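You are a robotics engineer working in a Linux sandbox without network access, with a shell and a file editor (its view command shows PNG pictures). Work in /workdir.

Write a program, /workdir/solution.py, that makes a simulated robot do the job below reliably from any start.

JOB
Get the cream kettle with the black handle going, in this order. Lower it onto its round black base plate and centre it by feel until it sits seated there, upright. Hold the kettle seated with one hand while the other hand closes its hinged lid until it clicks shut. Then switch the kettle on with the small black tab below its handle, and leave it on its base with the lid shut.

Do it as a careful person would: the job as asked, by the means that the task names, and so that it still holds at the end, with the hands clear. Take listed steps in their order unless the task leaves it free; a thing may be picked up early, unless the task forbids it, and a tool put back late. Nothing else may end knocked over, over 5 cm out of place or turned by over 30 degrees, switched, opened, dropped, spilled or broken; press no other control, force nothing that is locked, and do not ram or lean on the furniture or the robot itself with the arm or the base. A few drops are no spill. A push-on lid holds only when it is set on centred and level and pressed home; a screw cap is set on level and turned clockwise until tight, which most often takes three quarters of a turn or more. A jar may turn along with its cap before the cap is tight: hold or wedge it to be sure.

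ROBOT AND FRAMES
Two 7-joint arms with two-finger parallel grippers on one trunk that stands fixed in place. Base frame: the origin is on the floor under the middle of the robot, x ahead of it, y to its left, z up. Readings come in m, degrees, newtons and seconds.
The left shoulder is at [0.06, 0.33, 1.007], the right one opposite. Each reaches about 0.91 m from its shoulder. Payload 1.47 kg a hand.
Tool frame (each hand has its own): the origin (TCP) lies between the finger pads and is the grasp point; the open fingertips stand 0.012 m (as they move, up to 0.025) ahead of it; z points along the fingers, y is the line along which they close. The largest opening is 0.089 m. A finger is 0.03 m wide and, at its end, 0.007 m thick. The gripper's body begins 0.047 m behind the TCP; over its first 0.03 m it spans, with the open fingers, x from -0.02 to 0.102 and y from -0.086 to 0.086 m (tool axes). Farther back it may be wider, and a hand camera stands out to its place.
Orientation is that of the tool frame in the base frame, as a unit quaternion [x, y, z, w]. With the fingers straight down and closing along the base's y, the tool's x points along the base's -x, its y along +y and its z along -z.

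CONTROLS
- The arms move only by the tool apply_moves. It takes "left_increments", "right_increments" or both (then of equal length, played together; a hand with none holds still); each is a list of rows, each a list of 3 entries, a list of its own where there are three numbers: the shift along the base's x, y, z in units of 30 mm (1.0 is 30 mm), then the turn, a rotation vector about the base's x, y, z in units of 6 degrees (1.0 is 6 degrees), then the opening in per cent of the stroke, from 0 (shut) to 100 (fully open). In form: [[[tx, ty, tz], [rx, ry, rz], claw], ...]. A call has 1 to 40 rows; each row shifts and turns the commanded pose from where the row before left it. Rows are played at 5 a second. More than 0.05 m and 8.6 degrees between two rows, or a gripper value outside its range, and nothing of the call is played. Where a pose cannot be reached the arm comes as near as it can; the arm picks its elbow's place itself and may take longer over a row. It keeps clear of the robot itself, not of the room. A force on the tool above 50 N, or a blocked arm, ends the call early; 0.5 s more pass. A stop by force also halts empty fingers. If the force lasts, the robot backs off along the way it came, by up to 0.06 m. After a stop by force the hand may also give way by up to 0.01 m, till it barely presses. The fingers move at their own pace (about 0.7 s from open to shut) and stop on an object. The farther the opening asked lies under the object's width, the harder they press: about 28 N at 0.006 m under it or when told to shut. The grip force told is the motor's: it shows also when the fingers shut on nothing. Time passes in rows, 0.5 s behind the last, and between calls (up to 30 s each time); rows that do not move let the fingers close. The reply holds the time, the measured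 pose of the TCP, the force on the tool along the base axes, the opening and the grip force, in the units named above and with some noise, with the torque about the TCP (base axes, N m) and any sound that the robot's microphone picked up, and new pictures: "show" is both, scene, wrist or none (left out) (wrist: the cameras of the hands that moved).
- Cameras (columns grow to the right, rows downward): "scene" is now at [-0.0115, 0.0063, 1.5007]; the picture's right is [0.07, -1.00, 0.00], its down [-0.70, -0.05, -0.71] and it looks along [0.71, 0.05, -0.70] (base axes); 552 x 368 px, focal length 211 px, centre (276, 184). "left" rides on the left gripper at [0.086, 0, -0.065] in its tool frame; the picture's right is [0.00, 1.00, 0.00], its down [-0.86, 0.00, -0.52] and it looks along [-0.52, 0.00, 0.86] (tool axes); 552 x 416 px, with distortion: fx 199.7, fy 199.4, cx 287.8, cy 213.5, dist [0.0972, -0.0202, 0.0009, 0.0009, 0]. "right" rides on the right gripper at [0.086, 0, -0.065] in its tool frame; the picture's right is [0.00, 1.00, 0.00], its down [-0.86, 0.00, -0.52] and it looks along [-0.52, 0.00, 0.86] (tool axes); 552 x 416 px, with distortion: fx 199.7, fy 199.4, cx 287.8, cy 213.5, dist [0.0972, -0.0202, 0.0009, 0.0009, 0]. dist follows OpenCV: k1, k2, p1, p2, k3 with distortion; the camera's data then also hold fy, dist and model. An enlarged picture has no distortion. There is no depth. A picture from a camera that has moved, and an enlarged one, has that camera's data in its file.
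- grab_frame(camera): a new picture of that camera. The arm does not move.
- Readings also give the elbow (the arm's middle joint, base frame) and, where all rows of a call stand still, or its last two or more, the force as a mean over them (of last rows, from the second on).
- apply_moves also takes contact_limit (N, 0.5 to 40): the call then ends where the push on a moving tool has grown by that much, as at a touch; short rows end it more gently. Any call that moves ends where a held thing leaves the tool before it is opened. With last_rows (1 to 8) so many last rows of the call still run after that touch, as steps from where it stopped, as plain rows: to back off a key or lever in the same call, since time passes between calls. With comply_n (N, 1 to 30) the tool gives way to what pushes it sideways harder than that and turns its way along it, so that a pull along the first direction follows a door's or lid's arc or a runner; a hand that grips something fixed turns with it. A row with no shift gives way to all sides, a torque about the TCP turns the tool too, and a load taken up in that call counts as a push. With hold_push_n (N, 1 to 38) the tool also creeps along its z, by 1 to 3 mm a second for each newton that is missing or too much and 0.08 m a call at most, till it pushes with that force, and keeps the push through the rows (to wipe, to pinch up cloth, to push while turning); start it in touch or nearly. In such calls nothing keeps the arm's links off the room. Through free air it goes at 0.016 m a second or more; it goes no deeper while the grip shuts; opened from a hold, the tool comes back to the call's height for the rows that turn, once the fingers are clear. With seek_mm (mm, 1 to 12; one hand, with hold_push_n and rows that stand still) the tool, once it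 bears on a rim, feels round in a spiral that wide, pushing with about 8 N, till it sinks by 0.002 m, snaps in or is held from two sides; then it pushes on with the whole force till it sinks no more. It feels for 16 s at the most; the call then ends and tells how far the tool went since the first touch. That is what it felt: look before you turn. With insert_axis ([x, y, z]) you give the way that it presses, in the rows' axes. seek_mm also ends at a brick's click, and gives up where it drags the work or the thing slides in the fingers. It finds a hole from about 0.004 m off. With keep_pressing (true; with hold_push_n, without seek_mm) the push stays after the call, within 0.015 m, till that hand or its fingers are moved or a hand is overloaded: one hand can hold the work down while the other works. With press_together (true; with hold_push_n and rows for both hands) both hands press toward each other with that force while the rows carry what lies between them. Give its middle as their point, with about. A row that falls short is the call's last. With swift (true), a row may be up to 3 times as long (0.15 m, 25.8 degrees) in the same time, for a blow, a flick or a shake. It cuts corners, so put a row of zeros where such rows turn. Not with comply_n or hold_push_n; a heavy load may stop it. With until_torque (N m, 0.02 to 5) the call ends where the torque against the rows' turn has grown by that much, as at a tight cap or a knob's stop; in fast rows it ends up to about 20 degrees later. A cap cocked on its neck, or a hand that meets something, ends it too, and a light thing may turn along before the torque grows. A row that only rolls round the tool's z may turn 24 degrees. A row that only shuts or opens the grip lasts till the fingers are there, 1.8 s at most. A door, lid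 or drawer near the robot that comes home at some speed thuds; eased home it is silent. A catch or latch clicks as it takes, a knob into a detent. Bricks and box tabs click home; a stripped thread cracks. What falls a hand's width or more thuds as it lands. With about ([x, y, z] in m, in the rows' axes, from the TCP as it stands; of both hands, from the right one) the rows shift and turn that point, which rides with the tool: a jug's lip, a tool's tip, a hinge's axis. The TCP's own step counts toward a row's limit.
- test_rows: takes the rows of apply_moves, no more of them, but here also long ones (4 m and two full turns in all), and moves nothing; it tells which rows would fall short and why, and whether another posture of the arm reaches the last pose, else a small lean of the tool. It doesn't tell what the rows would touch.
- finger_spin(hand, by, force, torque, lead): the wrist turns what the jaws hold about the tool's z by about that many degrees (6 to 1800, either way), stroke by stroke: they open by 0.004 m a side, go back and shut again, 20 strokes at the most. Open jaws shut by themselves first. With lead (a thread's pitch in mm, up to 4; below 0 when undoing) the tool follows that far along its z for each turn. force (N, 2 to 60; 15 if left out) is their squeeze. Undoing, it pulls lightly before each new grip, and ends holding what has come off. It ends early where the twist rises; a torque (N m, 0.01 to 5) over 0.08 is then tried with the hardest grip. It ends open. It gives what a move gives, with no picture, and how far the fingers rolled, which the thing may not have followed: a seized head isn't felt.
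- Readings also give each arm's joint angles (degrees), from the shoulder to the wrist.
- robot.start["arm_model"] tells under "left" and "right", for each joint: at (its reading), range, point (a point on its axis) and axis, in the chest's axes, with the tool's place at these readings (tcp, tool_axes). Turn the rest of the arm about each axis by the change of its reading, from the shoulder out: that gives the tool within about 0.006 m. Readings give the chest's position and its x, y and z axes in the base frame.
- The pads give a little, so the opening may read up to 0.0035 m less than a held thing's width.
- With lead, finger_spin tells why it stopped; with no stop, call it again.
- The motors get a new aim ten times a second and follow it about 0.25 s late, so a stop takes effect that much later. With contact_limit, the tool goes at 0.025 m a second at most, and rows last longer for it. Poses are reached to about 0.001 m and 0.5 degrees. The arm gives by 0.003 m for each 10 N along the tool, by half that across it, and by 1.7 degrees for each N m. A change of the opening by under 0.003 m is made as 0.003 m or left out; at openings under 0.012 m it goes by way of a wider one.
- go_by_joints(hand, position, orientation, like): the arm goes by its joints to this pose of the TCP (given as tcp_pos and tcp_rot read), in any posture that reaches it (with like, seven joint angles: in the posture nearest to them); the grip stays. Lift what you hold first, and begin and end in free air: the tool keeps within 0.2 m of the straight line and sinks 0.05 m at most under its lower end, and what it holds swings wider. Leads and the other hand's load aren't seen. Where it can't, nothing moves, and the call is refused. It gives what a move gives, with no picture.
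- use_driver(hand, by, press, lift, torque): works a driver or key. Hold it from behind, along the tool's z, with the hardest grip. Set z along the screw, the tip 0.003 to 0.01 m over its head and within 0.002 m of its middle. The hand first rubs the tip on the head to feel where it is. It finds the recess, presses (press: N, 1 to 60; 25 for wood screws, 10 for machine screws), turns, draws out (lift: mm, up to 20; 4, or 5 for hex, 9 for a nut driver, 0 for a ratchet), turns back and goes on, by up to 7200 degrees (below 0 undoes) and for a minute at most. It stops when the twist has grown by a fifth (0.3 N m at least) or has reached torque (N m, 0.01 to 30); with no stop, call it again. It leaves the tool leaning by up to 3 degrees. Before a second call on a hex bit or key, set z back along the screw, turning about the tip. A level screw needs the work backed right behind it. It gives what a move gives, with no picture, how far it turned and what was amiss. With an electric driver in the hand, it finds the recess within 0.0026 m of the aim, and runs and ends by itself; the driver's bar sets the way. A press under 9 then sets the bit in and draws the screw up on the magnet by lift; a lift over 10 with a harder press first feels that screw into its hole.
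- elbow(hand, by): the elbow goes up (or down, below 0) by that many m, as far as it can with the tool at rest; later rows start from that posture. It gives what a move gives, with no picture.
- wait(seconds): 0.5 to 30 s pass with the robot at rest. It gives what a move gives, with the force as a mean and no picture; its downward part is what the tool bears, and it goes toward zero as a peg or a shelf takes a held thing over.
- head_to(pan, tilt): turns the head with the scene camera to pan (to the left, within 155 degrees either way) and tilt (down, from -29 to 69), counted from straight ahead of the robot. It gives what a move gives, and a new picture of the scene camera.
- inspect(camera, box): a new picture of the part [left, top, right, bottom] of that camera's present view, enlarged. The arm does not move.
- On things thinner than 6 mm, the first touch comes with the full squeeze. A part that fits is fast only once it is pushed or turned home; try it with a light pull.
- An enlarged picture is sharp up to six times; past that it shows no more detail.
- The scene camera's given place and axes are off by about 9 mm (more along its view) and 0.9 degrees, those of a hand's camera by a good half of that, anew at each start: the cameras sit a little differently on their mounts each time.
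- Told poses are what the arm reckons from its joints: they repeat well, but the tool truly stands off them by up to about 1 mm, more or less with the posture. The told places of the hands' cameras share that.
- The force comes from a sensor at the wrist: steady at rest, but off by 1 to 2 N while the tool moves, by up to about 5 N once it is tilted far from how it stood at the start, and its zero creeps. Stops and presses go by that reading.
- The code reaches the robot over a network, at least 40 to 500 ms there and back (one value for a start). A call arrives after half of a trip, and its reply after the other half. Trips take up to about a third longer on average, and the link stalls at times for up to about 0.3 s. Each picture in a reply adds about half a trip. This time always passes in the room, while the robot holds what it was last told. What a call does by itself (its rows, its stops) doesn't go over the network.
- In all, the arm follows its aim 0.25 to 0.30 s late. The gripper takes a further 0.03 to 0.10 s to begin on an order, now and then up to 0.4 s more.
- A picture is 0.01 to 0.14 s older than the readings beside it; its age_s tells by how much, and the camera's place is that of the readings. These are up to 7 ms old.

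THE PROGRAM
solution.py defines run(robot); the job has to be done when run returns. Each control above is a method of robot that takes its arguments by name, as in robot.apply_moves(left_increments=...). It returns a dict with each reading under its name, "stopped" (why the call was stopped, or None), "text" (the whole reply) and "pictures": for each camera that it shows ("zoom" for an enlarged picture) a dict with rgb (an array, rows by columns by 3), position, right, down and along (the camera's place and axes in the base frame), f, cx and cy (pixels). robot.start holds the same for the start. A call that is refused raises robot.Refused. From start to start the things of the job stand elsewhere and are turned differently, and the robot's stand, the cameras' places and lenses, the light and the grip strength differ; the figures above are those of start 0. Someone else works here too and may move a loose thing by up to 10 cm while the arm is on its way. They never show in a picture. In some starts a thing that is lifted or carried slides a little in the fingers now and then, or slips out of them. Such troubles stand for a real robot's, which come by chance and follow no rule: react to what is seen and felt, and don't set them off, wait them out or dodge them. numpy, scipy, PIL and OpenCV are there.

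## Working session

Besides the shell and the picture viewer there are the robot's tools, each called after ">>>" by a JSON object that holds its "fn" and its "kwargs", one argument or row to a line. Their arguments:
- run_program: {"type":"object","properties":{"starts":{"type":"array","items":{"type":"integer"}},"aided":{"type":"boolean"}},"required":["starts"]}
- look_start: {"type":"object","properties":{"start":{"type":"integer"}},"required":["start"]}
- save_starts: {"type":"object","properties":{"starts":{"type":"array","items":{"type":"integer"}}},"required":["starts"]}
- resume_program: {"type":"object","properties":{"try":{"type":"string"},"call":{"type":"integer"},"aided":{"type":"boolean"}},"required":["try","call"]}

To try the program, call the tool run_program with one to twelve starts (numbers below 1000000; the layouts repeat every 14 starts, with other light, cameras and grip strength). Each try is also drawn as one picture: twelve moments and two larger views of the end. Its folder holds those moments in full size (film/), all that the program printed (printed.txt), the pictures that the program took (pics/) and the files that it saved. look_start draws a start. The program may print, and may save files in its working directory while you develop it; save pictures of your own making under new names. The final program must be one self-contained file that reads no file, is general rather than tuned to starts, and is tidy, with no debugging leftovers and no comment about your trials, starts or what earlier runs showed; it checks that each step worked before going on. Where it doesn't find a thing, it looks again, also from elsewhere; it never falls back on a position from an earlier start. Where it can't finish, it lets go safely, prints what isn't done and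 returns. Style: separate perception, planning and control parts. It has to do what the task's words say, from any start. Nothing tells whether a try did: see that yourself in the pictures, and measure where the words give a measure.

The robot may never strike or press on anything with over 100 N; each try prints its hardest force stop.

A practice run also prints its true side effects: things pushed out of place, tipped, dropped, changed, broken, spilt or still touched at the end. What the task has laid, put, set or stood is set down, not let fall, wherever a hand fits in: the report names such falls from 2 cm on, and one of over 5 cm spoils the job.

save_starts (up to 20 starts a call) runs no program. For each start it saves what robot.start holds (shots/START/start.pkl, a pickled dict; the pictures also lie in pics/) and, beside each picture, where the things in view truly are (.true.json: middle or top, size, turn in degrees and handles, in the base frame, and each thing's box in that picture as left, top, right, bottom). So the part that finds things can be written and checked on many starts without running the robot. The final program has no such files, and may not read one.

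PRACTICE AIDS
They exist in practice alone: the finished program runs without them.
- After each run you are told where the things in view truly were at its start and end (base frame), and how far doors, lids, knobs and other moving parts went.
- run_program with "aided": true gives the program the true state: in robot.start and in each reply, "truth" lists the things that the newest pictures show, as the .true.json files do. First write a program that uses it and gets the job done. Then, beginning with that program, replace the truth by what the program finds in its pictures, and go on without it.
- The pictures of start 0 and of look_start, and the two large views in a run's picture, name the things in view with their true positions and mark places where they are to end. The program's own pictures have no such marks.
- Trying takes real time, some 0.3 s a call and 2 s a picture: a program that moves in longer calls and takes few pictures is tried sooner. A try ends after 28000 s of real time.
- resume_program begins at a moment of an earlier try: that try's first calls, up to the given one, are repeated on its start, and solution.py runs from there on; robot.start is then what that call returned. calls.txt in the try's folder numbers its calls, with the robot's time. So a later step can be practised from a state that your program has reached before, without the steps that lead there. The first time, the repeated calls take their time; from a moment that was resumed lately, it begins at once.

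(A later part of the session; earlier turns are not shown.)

```bash
cd /workdir/dev; ls -lt e*.py; cat base.py | head -120; for f in e4 e5 e6 e7; do echo "--- $f"; cat $f.py; done
```

```text
-rw-r--r-- 1 agent agent 1268 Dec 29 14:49 e9.py
-rw-r--r-- 1 agent agent 2334 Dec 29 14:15 e8.py
-rw-r--r-- 1 agent agent 1037 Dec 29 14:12 e7.py
-rw-r--r-- 1 agent agent 2435 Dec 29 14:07 e6.py
-rw-r--r-- 1 agent agent 1320 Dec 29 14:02 e5.py
-rw-r--r-- 1 agent agent 1742 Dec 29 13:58 e4.py
-rw-r--r-- 1 agent agent 1652 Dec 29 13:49 e3.py
-rw-r--r-- 1 agent agent 1576 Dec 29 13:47 e2.py
-rw-r--r-- 1 agent agent  885 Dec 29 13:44 e1.py
import numpy as np, pickle, math
from scipy.spatial.transform import Rotation as Rot
np.set_printoptions(precision=4, suppress=True, linewidth=160)
UP=np.array([0,0,1.0])
def heading(deg):
    a=math.radians(deg); return np.array([math.cos(a),math.sin(a),0.0])
def tool_frame(yaw,pitch,roll=0.0):
    """fingers point along heading yaw, pitch degrees below level; camera on top at roll 0"""
    p=math.radians(pitch); h=heading(yaw)
    z=h*math.cos(p)-UP*math.sin(p); x=h*math.sin(p)+UP*math.cos(p)
    R=np.column_stack([x,np.cross(z,x),z])
    return R@Rot.from_euler('z',roll,degrees=True).as_matrix()
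class Ctl:
    def __init__(s,robot):
        s.r=robot; s.last=robot.start; s.claw={h:min(100,100*robot.start[h+'_opening']/0.0888) for h in('left','right')}; s.truth={}
        s.note(robot.start); s.cmd={h:s.pose(h) for h in('left','right')}
    def note(s,rep):
        if 'left_tcp_pos' in rep: s.last=rep
        for t in rep.get('truth') or []: s.truth[t['name']]=t
        return rep
    def pose(s,h):
        return np.array(s.last[h+'_tcp_pos']),Rot.from_quat(s.last[h+'_tcp_rot']).as_matrix()
    def rows(s,h,p,R=None,claw=None,step=0.03,turn=6.0,frm=None):
        p0,R0=frm or s.cmd[h]
        if R is None: R=R0
        d=np.asarray(p)-p0; w=Rot.from_matrix(R@R0.T).as_rotvec(degrees=True)
        n=max(1,math.ceil(np.linalg.norm(d)/step),math.ceil(np.linalg.norm(w)/turn))
        if claw is not None: s.claw[h]=claw
        return [[(d/n/0.03).tolist(),(w/n/6).tolist(),s.claw[h]] for _ in range(n)]
    def play(s,h,rows,**kw):
        for i in range(0,len(rows),40):
            rep=s.note(s.r.apply_moves(**{h+'_increments':rows[i:i+40]},**kw))
            if rep['stopped']: print('STOP',rep['stopped']); s.cmd[h]=s.pose(h); break
            p,R=s.cmd[h]
            for r in rows[i:i+40]: p=p+np.array(r[0])*0.03; R=Rot.from_rotvec(np.array(r[1])*6,degrees=True).as_matrix()@R
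            s.cmd[h]=(p,R)
        return rep
    def move(s,h,p,R=None,claw=None,step=0.03,turn=6.0,**kw):
        return s.play(h,s.rows(h,p,R,claw,step,turn),**kw)
    def still(s,h,n=3,claw=None,**kw):
        if claw is not None: s.claw[h]=claw
        return s.play(h,[[[0,0,0],[0,0,0],s.claw[h]]]*n,**kw)
    def joints(s,h,p,R,like=None):
        kw={} if like is None else {'like':[float(v) for v in like]}
        s.cmd[h]=(np.array(p,float),R)
        return s.note(s.r.go_by_joints(hand=h,position=[float(v) for v in p],orientation=Rot.from_matrix(R).as_quat().tolist(),**kw))
    def show(s,h,tag=''):
        L=s.last
        print(tag,'t',L['t'],'p',L[h+'_tcp_pos'],'F',L[h+'_ft_force'],'T',L[h+'_wrist_torque'],'open',L[h+'_opening'],L[h+'_finger_force'],'q',L[h+'_joint angles'])
    def kt(s):
        k=s.truth['kettle']; ax=np.array(k['centre'])-0.031*heading(k['yaw']); ax[2]=k['foot_top_z'][0]
        return ax,k['yaw']

def kp(ax,psi,u,v,z): return ax+u*heading(psi)+v*heading(psi+90)+UP*z
def proj(p,P):
    d=np.array(P)-p['position']; z=d@p['along']
    return p['cx']+p['f']*(d@p['right'])/z, p['cy']+p['f']*(d@p['down'])/z
def zoom(robot,cam,pic,P,h):
    u,v=proj(pic,P); H,W=pic['rgb'].shape[:2]
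    return robot.inspect(camera=cam,box=[int(max(0,u-h*1.33)),int(max(0,v-h)),int(min(W,u+h*1.33)),int(min(H,v+h))])['pictures']['zoom']
--- e4
def kp(ax,psi,u,v,z): return ax+u*heading(psi)+v*heading(psi+90)+UP*z
def tr(c,robot,tag):
    c.note(robot.grab_frame(camera='scene')); k=c.truth['kettle']; print('   ',tag,k['centre'],k['yaw'],'tilt',k['tilt'],k['foot_top_z'],'lid',c.truth['kettle lid']['now'], 'sw',c.truth.get('kettle switch',{}).get('centre'))
def run(robot):
    c=Ctl(robot); h='right'; arm=Arm(robot.start,h)
    c.move('left',[0.3,0.35,1.35])
    ax,psi=c.kt()
    z=heading(psi+90); x=heading(psi); R=np.column_stack([x,np.cross(z,x),z])
    g=kp(ax,psi,0.092,0.008,0.113); pre=g-z*0.07
    rng=np.random.default_rng(0)
    q,e=arm.ik(rng.uniform(-1,1,(300,7))*[60,40,60,60,170,80,170]+[0,0,0,100,0,40,0],pre,R,60)
    _,_,P,_=arm.fk(q); ok=(e<1e-4)&(P[:,4,2]>pre[2]+0.02)&(np.abs(q[:,[0,2]]).max(1)<90)
    q=q[ok]; m=np.minimum(q-arm.lo,arm.hi-q).min(1); q=q[np.argmax(m)]; print(q)
    for dz in np.linspace(0,0.15,6): q,e=arm.ik(q,pre+UP*dz,R,8)
    c.move(h,[0.28,-0.2,1.3])
    c.joints(h,pre+UP*0.15-z*0.02,R,like=q[0]); c.show(h,'above')
    c.move(h,pre,R,claw=40,show='both'); c.show(h,'pre')
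    c.move(h,g,R,step=0.01,contact_limit=5,show='both'); c.show(h,'in')
    c.still(h,3,claw=100,show='both'); c.show(h,'open'); tr(c,robot,'open')
    for dz in (0.01,0.02,0.035,0.05):
        c.move(h,g+UP*dz,R,step=0.005); c.note(robot.wait(seconds=0.5)); c.show(h,'lift'); tr(c,robot,str(dz))
    robot.inspect(camera='scene',box=[200,120,440,280]); robot.grab_frame(camera=h)
    for roll in (5,10):
        R2=Rot.from_rotvec(z*np.radians(roll)).as_matrix()@R
        c.move(h,g+UP*0.05,R2,turn=2); c.note(robot.wait(seconds=0.5)); c.show(h,'roll'); tr(c,robot,str(roll))
    robot.inspect(camera='scene',box=[200,120,440,280]); robot.grab_frame(camera=h)
--- e5
def kp(ax,psi,u,v,z): return ax+u*heading(psi)+v*heading(psi+90)+UP*z
def tr(c,robot,tag):
    c.note(robot.grab_frame(camera='scene')); k=c.truth['kettle']; b=c.truth['kettle base']; print('   ',tag,k['centre'],k['yaw'],'tilt',k['tilt'],k['foot_top_z'],'base',b.get('centre',b.get('top')),b['yaw'])
def run(robot):
    c=Ctl(robot); h='right'; c.claw[h]=100
    z=heading(6); x=heading(-84); R=Rot.from_rotvec(z*np.radians(5.5)).as_matrix()@np.column_stack([x,np.cross(z,x),z])
    p=c.pose(h)[0]; c.move(h,p,R,turn=2); tr(c,robot,'held')
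    B=np.array([0.586,0.257,0.877])
    ax,psi=c.kt(); k=c.truth['kettle']; ax[2]=k['centre'][2]-0.098
    T=p+(B-ax); c.move(h,T+UP*0.02,R,step=0.015); tr(c,robot,'over')
    ax,psi=c.kt(); k=c.truth['kettle']; ax[2]=k['centre'][2]-0.098
    T=c.pose(h)[0]+(B-ax); print('T',T)
    for off in ([0,0],[0,0.004],[0,0.008],[0,-0.008],[0.008,0]):
        O=np.array(off+[0]); c.move(h,T+O+UP*0.015,R,step=0.005); print('offset',off)
        for dz in (0.009,0.006,0.003,0,-0.003,-0.006,-0.009):
            c.play(h,c.rows(h,T+O+UP*dz,R,step=0.005)+[[[0,0,0],[0,0,0],100]]*3)
            L=c.last; print('  ',dz,np.array(L['right_tcp_pos'])-T,L.get('right_mean force'),L['right_wrist_torque'])
        tr(c,robot,'down')
        c.move(h,T+O+UP*0.015,R,step=0.005); tr(c,robot,'up')
--- e6
def tr(c,robot,tag):
    c.note(robot.grab_frame(camera='scene')); k=c.truth['kettle']; b=c.truth['kettle base']; print('   ',tag,k['centre'],k['yaw'],'tilt',k['tilt'],'lid',c.truth['kettle lid']['now'],'sw',c.truth['kettle switch']['now'])
def run(robot):
    c=Ctl(robot); h='right'; out={}
    ax,psi=c.kt(); B=np.array([0.586,0.257,0.877])
    rep=c.move('left',[0.42,0.25,1.12],tool_frame(0,70,180)); c.show('left')
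    rep=c.move('left',[0.42,0.25,0.98],tool_frame(0,60,180),show='wrist'); pic=rep['pictures']['left']
    out['base']=zoom(robot,'left',pic,B,60); out['foot']=zoom(robot,'left',pic,ax+UP*0.03,70)
    c.move('left',[0.3,0.35,1.3])
    # lid
    R=tool_frame(20,35); tip=0.018
    piv=kp(ax,psi,0.061,0,0.199)
    def P(a,r=0.105,off=0.018):
        a=np.radians(a); d=-heading(psi)*np.cos(a)+UP*np.sin(a); n=heading(psi)*np.sin(a)+UP*np.cos(a)
        return piv+r*d+off*n-R[:,2]*tip
    c.move(h,[0.3,-0.15,1.35]); c.move(h,P(105)+UP*0.1,R,claw=0); c.move(h,P(105),R); c.show(h,'start')
    for a in (88,82,76,70,60,50,40,30,20):
        c.move(h,P(a),R,step=0.005); c.still(h,3); L=c.last; print(a,L['right_mean force'],L.get('sound'),[l for l in L['text'].split('\n') if 'sound' in l or 'heard' in l]); tr(c,robot,'')
    p=kp(ax,psi,-0.017,0,0.25)-R[:,2]*tip; c.move(h,p,R,step=0.01)
    for k in range(22):
        p=p-UP*0.002; rep=c.play(h,c.rows(h,p,R)+[[[0,0,0],[0,0,0],0]]*2); L=c.last; print(round(p[2],4),L['right_tcp_pos'][2],L['right_mean force'],[k for k in rep if 'left' not in k and 'right' not in k and k not in('stopped','text','t','chest position','chest axes','head pan, tilt','truth','pictures')])
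        if 'click' in rep['text']: print(rep['text'][-200:]); break
        if L['right_mean force'][2]>40: break
    c.move(h,p+UP*0.08,R); tr(c,robot,'lid')
    # switch
    R=tool_frame(psi-60+180,50); s=ax+0.115*heading(psi-60)+UP*0.026
    p=s+UP*0.02-R[:,2]*tip
    c.move(h,p+UP*0.25-0.08*heading(psi+120),R); c.move(h,p-0.05*R[:,2],R); c.move(h,p,R,step=0.01,show='wrist')
    for k in range(18):
        p=p-UP*0.002; rep=c.play(h,c.rows(h,p,R)+[[[0,0,0],[0,0,0],0]]*2); L=c.last; print(round(p[2],4),L['right_tcp_pos'][2],L['right_mean force'],'click' in rep['text'])
        if 'click' in rep['text']: print(rep['text'][-200:])
        if L['right_mean force'][2]>20: break
    c.move(h,p+UP*0.03-R[:,2]*0.04,R,show='wrist'); tr(c,robot,'sw')
    pickle.dump(out,open('o.pkl','wb'))
--- e7
def run(robot):
    c=Ctl(robot); out=[]; arms={h:Arm(robot.start,h) for h in('left','right')}
    def go(h,q):
        p,R,_,_=arms[h].fk(np.array(q,float))
        try: c.joints(h,p[0],R[0],like=q)
        except robot.Refused as e: print('refused',e)
        print(h,q,c.last[h+'_joint angles'],c.last['t'],p[0])
    def keep(rep,cam):
        out.append((cam,rep['pictures'][cam],{h:c.last[h+'_joint angles'] for h in arms}))
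    go('right',[0,-35,0,75,0,110,-160]); go('left',[0,-35,0,75,0,110,-160])
    for pan,tilt in ((70,25),(-10,15),(-70,25)):
        keep(c.note(robot.head_to(pan=pan,tilt=tilt)),'scene')
    robot.head_to(pan=-20,tilt=45)
    go('right',[0,-35,0,75,0,110,-60]); go('right',[0,-20,0,80,70,110,-60]); go('right',[0,-20,0,80,100,110,-150])
    keep(robot.grab_frame(camera='right'),'right')
    go('left',[0,0,0,75,0,60,0]); keep(robot.grab_frame(camera='right'),'right')
    go('left',[0,0,0,75,-90,60,0]); keep(robot.grab_frame(camera='right'),'right')
    pickle.dump((out,robot.start),open('o.pkl','wb'))
```

```bash
cd /workdir/runs; for r in 005 006 007 008; do echo "--- $r"; ls ${r}_start4; cut -c1-260 ${r}_start4/printed.txt | head -60; done
```

```text
--- 005
calls.txt
film
film.png
pics
printed.txt
solution.py
rim t 13.5 p [0.4273, 0.0409, 1.0426] F [-3.6, -2.5, 1.3] T [-0.22, -0.35, -0.16] open 0.04 0.2 q [55.6, 8.3, -10.8, 94.7, 0.6, 76.8, -50.9]
rim gripped t 16.3 p [0.4287, 0.0397, 1.0421] F [2.4, -1.3, -0.5] T [-0.09, 0.63, 0.02] open 0.0064 23.4 q [54.9, 9.3, -11.0, 93.2, 2.2, 78.4, -52.1]
lift t 19.7 p [0.4272, 0.0413, 1.0669] F [-0.1, -0.3, -14.0] T [0.1, 0.83, 0.0] open 0.0112 23.9 q [55.0, 8.8, -10.6, 90.0, 1.4, 81.4, -51.5]
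    rim [0.503, 0.028, 0.976] -37.0 tilt 5 [0.867, 1.085]
lift t 24.1 p [0.4303, 0.04, 1.0943] F [0.1, -0.7, -14.1] T [0.16, 0.83, 0.0] open 0.0112 23.5 q [54.1, 10.2, -10.6, 83.5, 2.1, 87.0, -52.3]
    rim [0.505, 0.027, 1.002] -37.0 tilt 6 [0.891, 1.113]
down t 27.3 p [0.4291, 0.0404, 1.0455] F [-1.3, 0.7, -10.3] T [0.06, 0.76, 0.03] open 0.0081 23.9 q [53.9, 9.7, -9.8, 92.1, 1.8, 79.4, -51.6]
    after [0.508, 0.028, 0.958] -37.0 tilt 0 [0.86, 1.056]
STOP stopped in row 7 (right hand): the arm was blocked (forearm on something outside); the commanded pose is now the measured one
corner t 40.0 p [0.5589, -0.0254, 1.1386] F [0.3, -1.6, 0.5] T [0.09, -0.02, -0.11] open 0.0619 0.0 q [7.7, 57.4, 13.2, 19.9, 48.9, 122.4, -93.2]
corner gripped t 42.8 p [0.559, -0.0253, 1.1377] F [0.3, -1.4, 0.3] T [0.09, 0.0, -0.09] open 0.0 18.3 q [7.7, 57.2, 13.3, 20.3, 48.7, 122.3, -93.4]
lift t 45.4 p [0.5583, -0.0253, 1.1418] F [0.3, -1.3, 0.1] T [0.09, 0.02, -0.07] open 0.0 18.6 q [7.2, 56.4, 15.0, 21.4, 47.7, 121.8, -92.9]
    corner [0.508, 0.028, 0.958] -37.0 tilt 0 [0.86, 1.056]
lift t 48.4 p [0.5564, -0.0256, 1.1485] F [0.0, -1.3, 0.3] T [0.09, -0.03, -0.11] open 0.0 18.8 q [6.9, 55.9, 16.2, 21.4, 47.0, 121.7, -92.2]
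    corner [0.508, 0.028, 0.958] -37.0 tilt 0 [0.86, 1.056]
down t 49.8 p [0.5589, -0.026, 1.1382] F [-0.4, -1.3, -0.1] T [0.12, -0.01, -0.14] open 0.0 19.4 q [6.5, 54.2, 15.3, 25.8, 46.7, 120.4, -95.5]
    after [0.508, 0.028, 0.958] -37.0 tilt 0 [0.86, 1.056]
side t 63.6 p [0.5847, -0.0309, 0.9954] F [0.3, -0.5, 0.5] T [-0.07, 0.01, 0.07] open 0.0493 0.1 q [-4.2, 20.7, 14.7, 119.0, 103.5, 72.1, -142.1]
side gripped t 66.4 p [0.5832, -0.0294, 0.9945] F [-2.0, 0.6, 0.6] T [-0.16, -0.48, 0.17] open 0.0241 24.0 q [-4.2, 20.7, 14.8, 119.1, 103.4, 72.2, -143.1]
lift t 70.1 p [0.5851, -0.0319, 1.0199] F [2.8, -1.9, -8.4] T [-0.5, -0.83, 0.04] open 0.0277 23.8 q [-4.4, 17.6, 14.8, 119.0, 103.2, 71.7, -139.5]
    side [0.514, 0.018, 0.971] -32.0 tilt 7 [0.857, 1.084]
lift t 73.5 p [0.5829, -0.0288, 1.0434] F [0.7, -0.7, -13.6] T [-0.65, -1.09, 0.12] open 0.0305 23.9 q [-4.2, 14.9, 15.1, 118.7, 102.4, 71.2, -136.8]
    side [0.514, 0.013, 0.984] -29.0 tilt 14 [0.857, 1.111]
down t 76.4 p [0.586, -0.0333, 1.0022] F [2.6, -6.8, 0.6] T [0.09, -0.59, 0.29] open 0.0232 23.9 q [-4.7, 21.0, 14.5, 118.4, 103.4, 74.1, -142.2]
    after [0.509, 0.016, 0.958] -28.0 tilt 0 [0.86, 1.056]
--- 006
calls.txt
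film
film.png
pics
printed.txt
solution.py
[ -32.1367  -71.8496   85.4019  146.8752 -122.4513   13.3282  -71.9032]
above t 7.3 p [0.4167, -0.0529, 1.1228] F [0.5, 0.9, 0.5] T [-0.01, 0.07, -0.15] open 0.0888 0.0 q [-26.6, -71.0, 58.3, 140.2, -133.0, -3.6, -83.6]
pre t 9.2 p [0.4366, -0.0489, 0.9731] F [0.6, 1.1, 0.4] T [0.0, 0.05, -0.14] open 0.0361 0.2 q [-30.5, -61.6, 85.0, 148.9, -117.3, 21.8, -82.4]
in t 12.7 p [0.5066, -0.0426, 0.9728] F [1.3, 0.9, 0.9] T [-0.02, 0.13, -0.11] open 0.0361 0.1 q [-48.1, -54.5, 91.8, 139.3, -128.8, 27.9, -76.8]
open t 14.8 p [0.5063, -0.0426, 0.9714] F [0.6, 4.0, -7.1] T [-0.04, -0.05, -0.2] open 0.0876 0.1 q [-48.2, -54.4, 91.9, 139.3, -129.1, 27.8, -76.9]
    open [0.49, 0.015, 0.958] -85.0 tilt 0 [0.86, 1.056] lid 81.9 sw [0.396, -0.018, 0.882]
lift t 17.4 p [0.5067, -0.0436, 0.9824] F [0.2, 0.5, -10.7] T [-0.64, -0.1, -0.15] open 0.0885 0.1 q [-47.2, -54.2, 89.8, 139.2, -129.7, 26.8, -78.0]
    0.01 [0.49, 0.012, 0.963] -85.0 tilt 3 [0.859, 1.068] lid 81.8 sw [0.395, -0.025, 0.89]
lift t 19.8 p [0.5062, -0.0421, 0.9918] F [0.7, 0.8, -13.5] T [-0.94, -0.22, -0.1] open 0.0885 0.1 q [-46.2, -54.1, 88.3, 139.1, -130.0, 26.3, -78.6]
    0.02 [0.489, 0.013, 0.973] -85.0 tilt 3 [0.869, 1.077] lid 81.8 sw [0.396, -0.023, 0.898]
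lift t 22.4 p [0.5061, -0.043, 1.0077] F [0.8, 0.6, -13.8] T [-0.94, -0.29, -0.08] open 0.0876 0.1 q [-44.7, -53.2, 85.0, 138.7, -130.6, 24.3, -79.5]
    0.035 [0.487, 0.013, 0.986] -82.0 tilt 5 [0.877, 1.094] lid 81.7 sw [0.394, -0.029, 0.914]
lift t 25.1 p [0.5062, -0.0433, 1.0233] F [0.5, 1.4, -13.5] T [-0.94, -0.26, -0.2] open 0.0876 0.2 q [-43.4, -52.7, 82.1, 138.1, -131.5, 22.5, -80.7]
    0.05 [0.488, 0.013, 1.001] -82.0 tilt 5 [0.893, 1.109] lid 81.7 sw [0.394, -0.03, 0.93]
roll t 27.9 p [0.5068, -0.0423, 1.0224] F [1.2, 0.8, -13.6] T [-0.98, -0.28, -0.09] open 0.0876 0.2 q [-43.2, -50.7, 82.4, 138.5, -131.0, 24.2, -77.8]
    5 [0.488, 0.016, 1.005] -82.0 tilt 1 [0.905, 1.105] lid 81.7 sw [0.394, -0.022, 0.931]
roll t 30.3 p [0.506, -0.043, 1.0236] F [0.7, 1.3, -13.6] T [-1.03, -0.27, -0.17] open 0.0876 0.2 q [-42.7, -50.0, 81.9, 138.7, -130.1, 24.4, -74.5]
    10 [0.487, 0.016, 1.011] -82.0 tilt 5 [0.902, 1.12] lid 81.9 sw [0.392, -0.014, 0.936]
--- 007
calls.txt
film
film.png
pics
printed.txt
solution.py
    held [0.487, 0.015, 1.007] -82.0 tilt 2 [0.905, 1.109] base [0.586, 0.257, 0.871] 96.0
    over [0.591, 0.227, 0.992] -82.0 tilt 2 [0.889, 1.094] base [0.586, 0.257, 0.871] 96.0
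T [0.6089 0.1675 0.9918]
offset [0, 0]
   0.009 [-0.0004  0.0003  0.0093] [0.6, 1.01, -13.56] [-0.99, -0.31, -0.15]
   0.006 [-0.0002  0.0003  0.0054] [0.57, 0.93, -13.77] [-0.99, -0.26, -0.13]
   0.003 [ 0.0003 -0.0007  0.0031] [0.69, 1.02, -13.44] [-0.99, -0.25, -0.13]
   0 [-0.0004  0.0003  0.0006] [0.63, 1.44, -12.5] [-0.91, -0.26, -0.15]
   -0.003 [ 0.0009 -0.0007  0.0002] [-0.18, 0.72, -8.62] [-0.81, -0.37, -0.15]
   -0.006 [ 0.0012 -0.0016 -0.0003] [-1.03, -1.04, 2.36] [-0.83, -0.27, -0.15]
   -0.009 [ 0.0016 -0.0018 -0.0029] [-0.27, -3.04, 10.32] [-0.98, 0.04, -0.09]
    down [0.587, 0.223, 0.975] -76.0 tilt 1 [0.875, 1.075] base [0.586, 0.257, 0.872] 96.0
    up [0.586, 0.23, 0.975] -80.0 tilt 1 [0.875, 1.075] base [0.586, 0.257, 0.871] 96.0
offset [0, 0.004]
   0.009 [-0.0003  0.0043  0.0091] [0.86, 0.9, -13.82] [-0.97, -0.28, -0.08]
   0.006 [0.0001 0.0044 0.0062] [0.78, 1.26, -13.49] [-1.0, -0.2, -0.18]
   0.003 [0.0002 0.0038 0.0025] [0.9, 1.23, -13.77] [-0.98, -0.3, -0.19]
   0 [ 0.0001  0.0036 -0.0002] [0.68, 1.18, -13.72] [-0.99, -0.25, -0.18]
   -0.003 [ 0.0001  0.0038 -0.0009] [0.42, 1.14, -10.87] [-0.93, -0.26, -0.21]
   -0.006 [ 0.0002  0.0032 -0.0016] [-0.33, 0.51, -0.43] [-0.81, -0.02, -0.18]
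   -0.009 [ 0.0007  0.0031 -0.0048] [0.03, -0.47, 7.83] [-0.69, 0.01, -0.11]
    down [0.587, 0.228, 0.975] -76.0 tilt 1 [0.874, 1.075] base [0.586, 0.257, 0.871] 96.0
    up [0.592, 0.232, 0.979] -84.0 tilt 1 [0.88, 1.079] base [0.586, 0.257, 0.871] 96.0
offset [0, 0.008]
   0.009 [0.0001 0.0084 0.0089] [0.77, 0.81, -13.7] [-1.0, -0.2, -0.1]
   0.006 [-0.0003  0.007   0.0054] [0.77, 1.41, -13.5] [-1.0, -0.17, -0.19]
   0.003 [0.0002 0.0084 0.0041] [0.64, 1.07, -13.57] [-1.01, -0.25, -0.05]
   0 [-0.0005  0.0078 -0.0002] [0.32, 0.13, -12.46] [-0.93, -0.2, -0.1]
   -0.003 [ 0.0004  0.0072 -0.001 ] [0.47, -0.3, -10.38] [-0.84, -0.19, -0.09]
   -0.006 [ 0.0014  0.0073 -0.0011] [0.74, -1.96, -3.92] [-0.67, -0.05, -0.11]
   -0.009 [ 0.0011  0.0074 -0.0026] [0.97, -1.87, 5.19] [-0.76, -0.03, -0.12]
    down [0.593, 0.233, 0.975] -81.0 tilt 1 [0.874, 1.075] base [0.586, 0.258, 0.871] 96.0
    up [0.59, 0.237, 0.976] -82.0 tilt 1 [0.876, 1.077] base [0.586, 0.259, 0.871] 96.0
offset [0, -0.008]
   0.009 [ 0.0002 -0.0077  0.0091] [0.38, 0.98, -13.79] [-0.99, -0.23, -0.18]
   0.006 [-0.0001 -0.0076  0.0059] [0.69, 0.94, -13.37] [-1.0, -0.17, -0.13]
   0.003 [-0.0003 -0.0085  0.003 ] [0.55, 1.18, -13.52] [-1.0, -0.25, -0.18]
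   0 [ 0.0002 -0.0076  0.0009] [-0.13, 1.84, -12.22] [-0.82, -0.17, -0.1]
   -0.003 [ 0.0003 -0.0075  0.    ] [-0.31, 3.89, -8.06] [-0.58, -0.04, -0.14]
   -0.006 [-0.     -0.0076 -0.0018] [-0.02, 4.68, -3.26] [-0.34, -0.02, -0.14]
   -0.009 [ 0.0001 -0.0073 -0.005 ] [-1.17, 4.55, 1.13] [-0.2, 0.04, -0.15]
    down [0.594, 0.219, 0.975] -81.0 tilt 2 [0.874, 1.076] base [0.586, 0.258, 0.872] 96.0
    up [0.595, 0.216, 0.976] -83.0 tilt 1 [0.876, 1.076] base [0.588, 0.253, 0.871] 96.0
offset [0.008, 0]
   0.009 [0.0081 0.0005 0.0089] [0.72, 0.95, -13.38] [-1.01, -0.19, -0.11]
   0.006 [ 0.0082 -0.0003  0.0061] [0.75, 0.96, -13.35] [-1.0, -0.11, -0.12]
   0.003 [ 0.0078 -0.0005  0.0032] [0.65, 0.97, -13.32] [-0.99, -0.24, -0.15]
   0 [0.0085 0.0002 0.002 ] [-0.38, -0.75, -10.82] [-0.79, -0.16, -0.02]
   -0.003 [ 0.0083 -0.0001  0.001 ] [1.14, 0.52, -2.73] [-0.66, 0.03, -0.11]
   -0.006 [ 0.0085 -0.0007 -0.0026] [0.14, -0.2, 5.16] [-0.81, 0.03, -0.06]
   -0.009 [ 0.0085 -0.0007 -0.0074] [0.3, -0.4, 6.47] [-0.74, 0.02, -0.13]
    down [0.601, 0.225, 0.975] -77.0 tilt 1 [0.874, 1.076] base [0.588, 0.254, 0.871] 96.0
    up [0.6, 0.228, 0.975] -78.0 tilt 1 [0.876, 1.075] base [0.588, 0.254, 0.871] 96.0
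--- 008
calls.txt
film
film.png
o.pkl
pics
printed.txt
solution.py
 t 1.8 p [0.4199, 0.2492, 1.1204] F [0.0, -0.4, 0.2] T [0.04, 0.02, 0.02] open 0.0888 0.0 q [47.6, -39.9, -21.4, 129.2, -24.0, 71.9, -147.1]
start t 16.3 p [0.4849, -0.0636, 1.1657] F [0.5, 0.2, 0.1] T [-0.02, 0.06, 0.0] open 0.0 14.9 q [-5.6, -34.4, 36.0, 136.4, 22.1, 18.8, -2.1]
88 [0.04, 0.62, 0.22] None []
     [0.492, 0.017, 0.958] -84.0 tilt 0 lid 82.0 sw 0.0
82 [0.96, 0.39, 0.11] None []
     [0.492, 0.017, 0.958] -84.0 tilt 0 lid 82.0 sw 0.0
76 [0.7, 0.37, 0.35] None []
     [0.492, 0.017, 0.958] -84.0 tilt 0 lid 79.8 sw 0.0
70 [0.36, 0.5, -0.22] None []
     [0.492, 0.017, 0.958] -84.0 tilt 0 lid 2.9 sw 0.0
60 [0.78, 0.61, -0.02] None []
     [0.492, 0.017, 0.958] -84.0 tilt 0 lid 2.9 sw 0.0
50 [0.64, 0.61, 0.06] None []
     [0.492, 0.017, 0.958] -84.0 tilt 0 lid 2.9 sw 0.0
40 [0.25, 0.26, 0.2] None []
     [0.492, 0.017, 0.958] -84.0 tilt 0 lid 2.9 sw 0.0
30 [0.77, 0.37, 0.15] None []
     [0.492, 0.017, 0.958] -84.0 tilt 0 lid 2.9 sw 0.0
20 [0.71, 0.3, 0.09] None []
     [0.492, 0.017, 0.958] -84.0 tilt 0 lid 2.9 sw 0.0
1.1183 1.1185 [0.22, 0.45, -0.07] []
1.1163 1.1163 [0.35, 0.46, 0.03] []
1.1143 1.1154 [0.62, 0.83, 1.94] []
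1.1123 1.115 [0.38, 0.22, 4.29] []
1.1103 1.1149 [0.32, 1.13, 5.63] []
1.1083 1.1144 [-0.24, 0.57, 8.21] []
1.1063 1.1141 [-0.64, 0.0, 10.29] []
1.1043 1.1117 [0.79, 0.99, 9.67] ['heard']
ow a turn about the tool's z of: [190.0, -240.0]
chest position: [-0.0002, 0.0, 1.0069]
chest axes: [[1.0, 0.0, 0.0002], [0.0, 1.0, 0.0], [-0.0002, 0.0, 1.0]]
head pan, tilt: [12.1, 41.5]
heard: click
    lid [0.492, 0.017, 0.958] -84.0 tilt 0 lid -0.0 sw 0.0
0.9178 0.9171 [0.42, -0.01, -0.1] False
0.9158 0.9153 [0.18, 0.3, 0.25] False
0.9138 0.9129 [0.75, -0.17, 0.32] False
0.9118 0.912 [0.11, -0.51, 2.35] False
0.9098 0.9112 [-0.96, -1.21, 4.5] False
0.9078 0.9084 [0.35, 0.1, 2.12] False
0.9058 0.9051 [0.53, 0.05, 0.05] True
t the tool's z of: [330.0, -260.0]
chest position: [-0.0001, 0.0, 1.0069]
chest axes: [[1.0, 0.0, 0.0], [0.0, 1.0, 0.0], [0.0, 0.0, 1.0]]
head pan, tilt: [12.1, 41.5]
heard: click, click, click, click
0.9038 0.9035 [0.1, 0.1, 0.09] True
t the tool's z of: [330.0, -360.0]
chest position: [-0.0001, 0.0, 1.0069]
chest axes: [[1.0, 0.0, 0.0], [0.0, 1.0, 0.0], [0.0, 0.0, 1.0]]
head pan, tilt: [12.1, 41.5]
heard: click, click, click, click
0.9018 0.9014 [0.47, 0.3, 0.03] False
0.8998 0.9001 [0.19, 0.15, 1.62] False
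0.8978 0.9 [-1.0, -1.21, 6.25] False
0.8958 0.8999 [-1.81, -2.0, 8.47] False
0.8938 0.8999 [-2.94, -3.28, 12.21] False
0.8918 0.8998 [-4.08, -4.68, 16.07] False
0.8898 0.8988 [-5.2, -5.84, 19.03] False
0.8878 0.896 [-5.26, -5.85, 16.64] False
```

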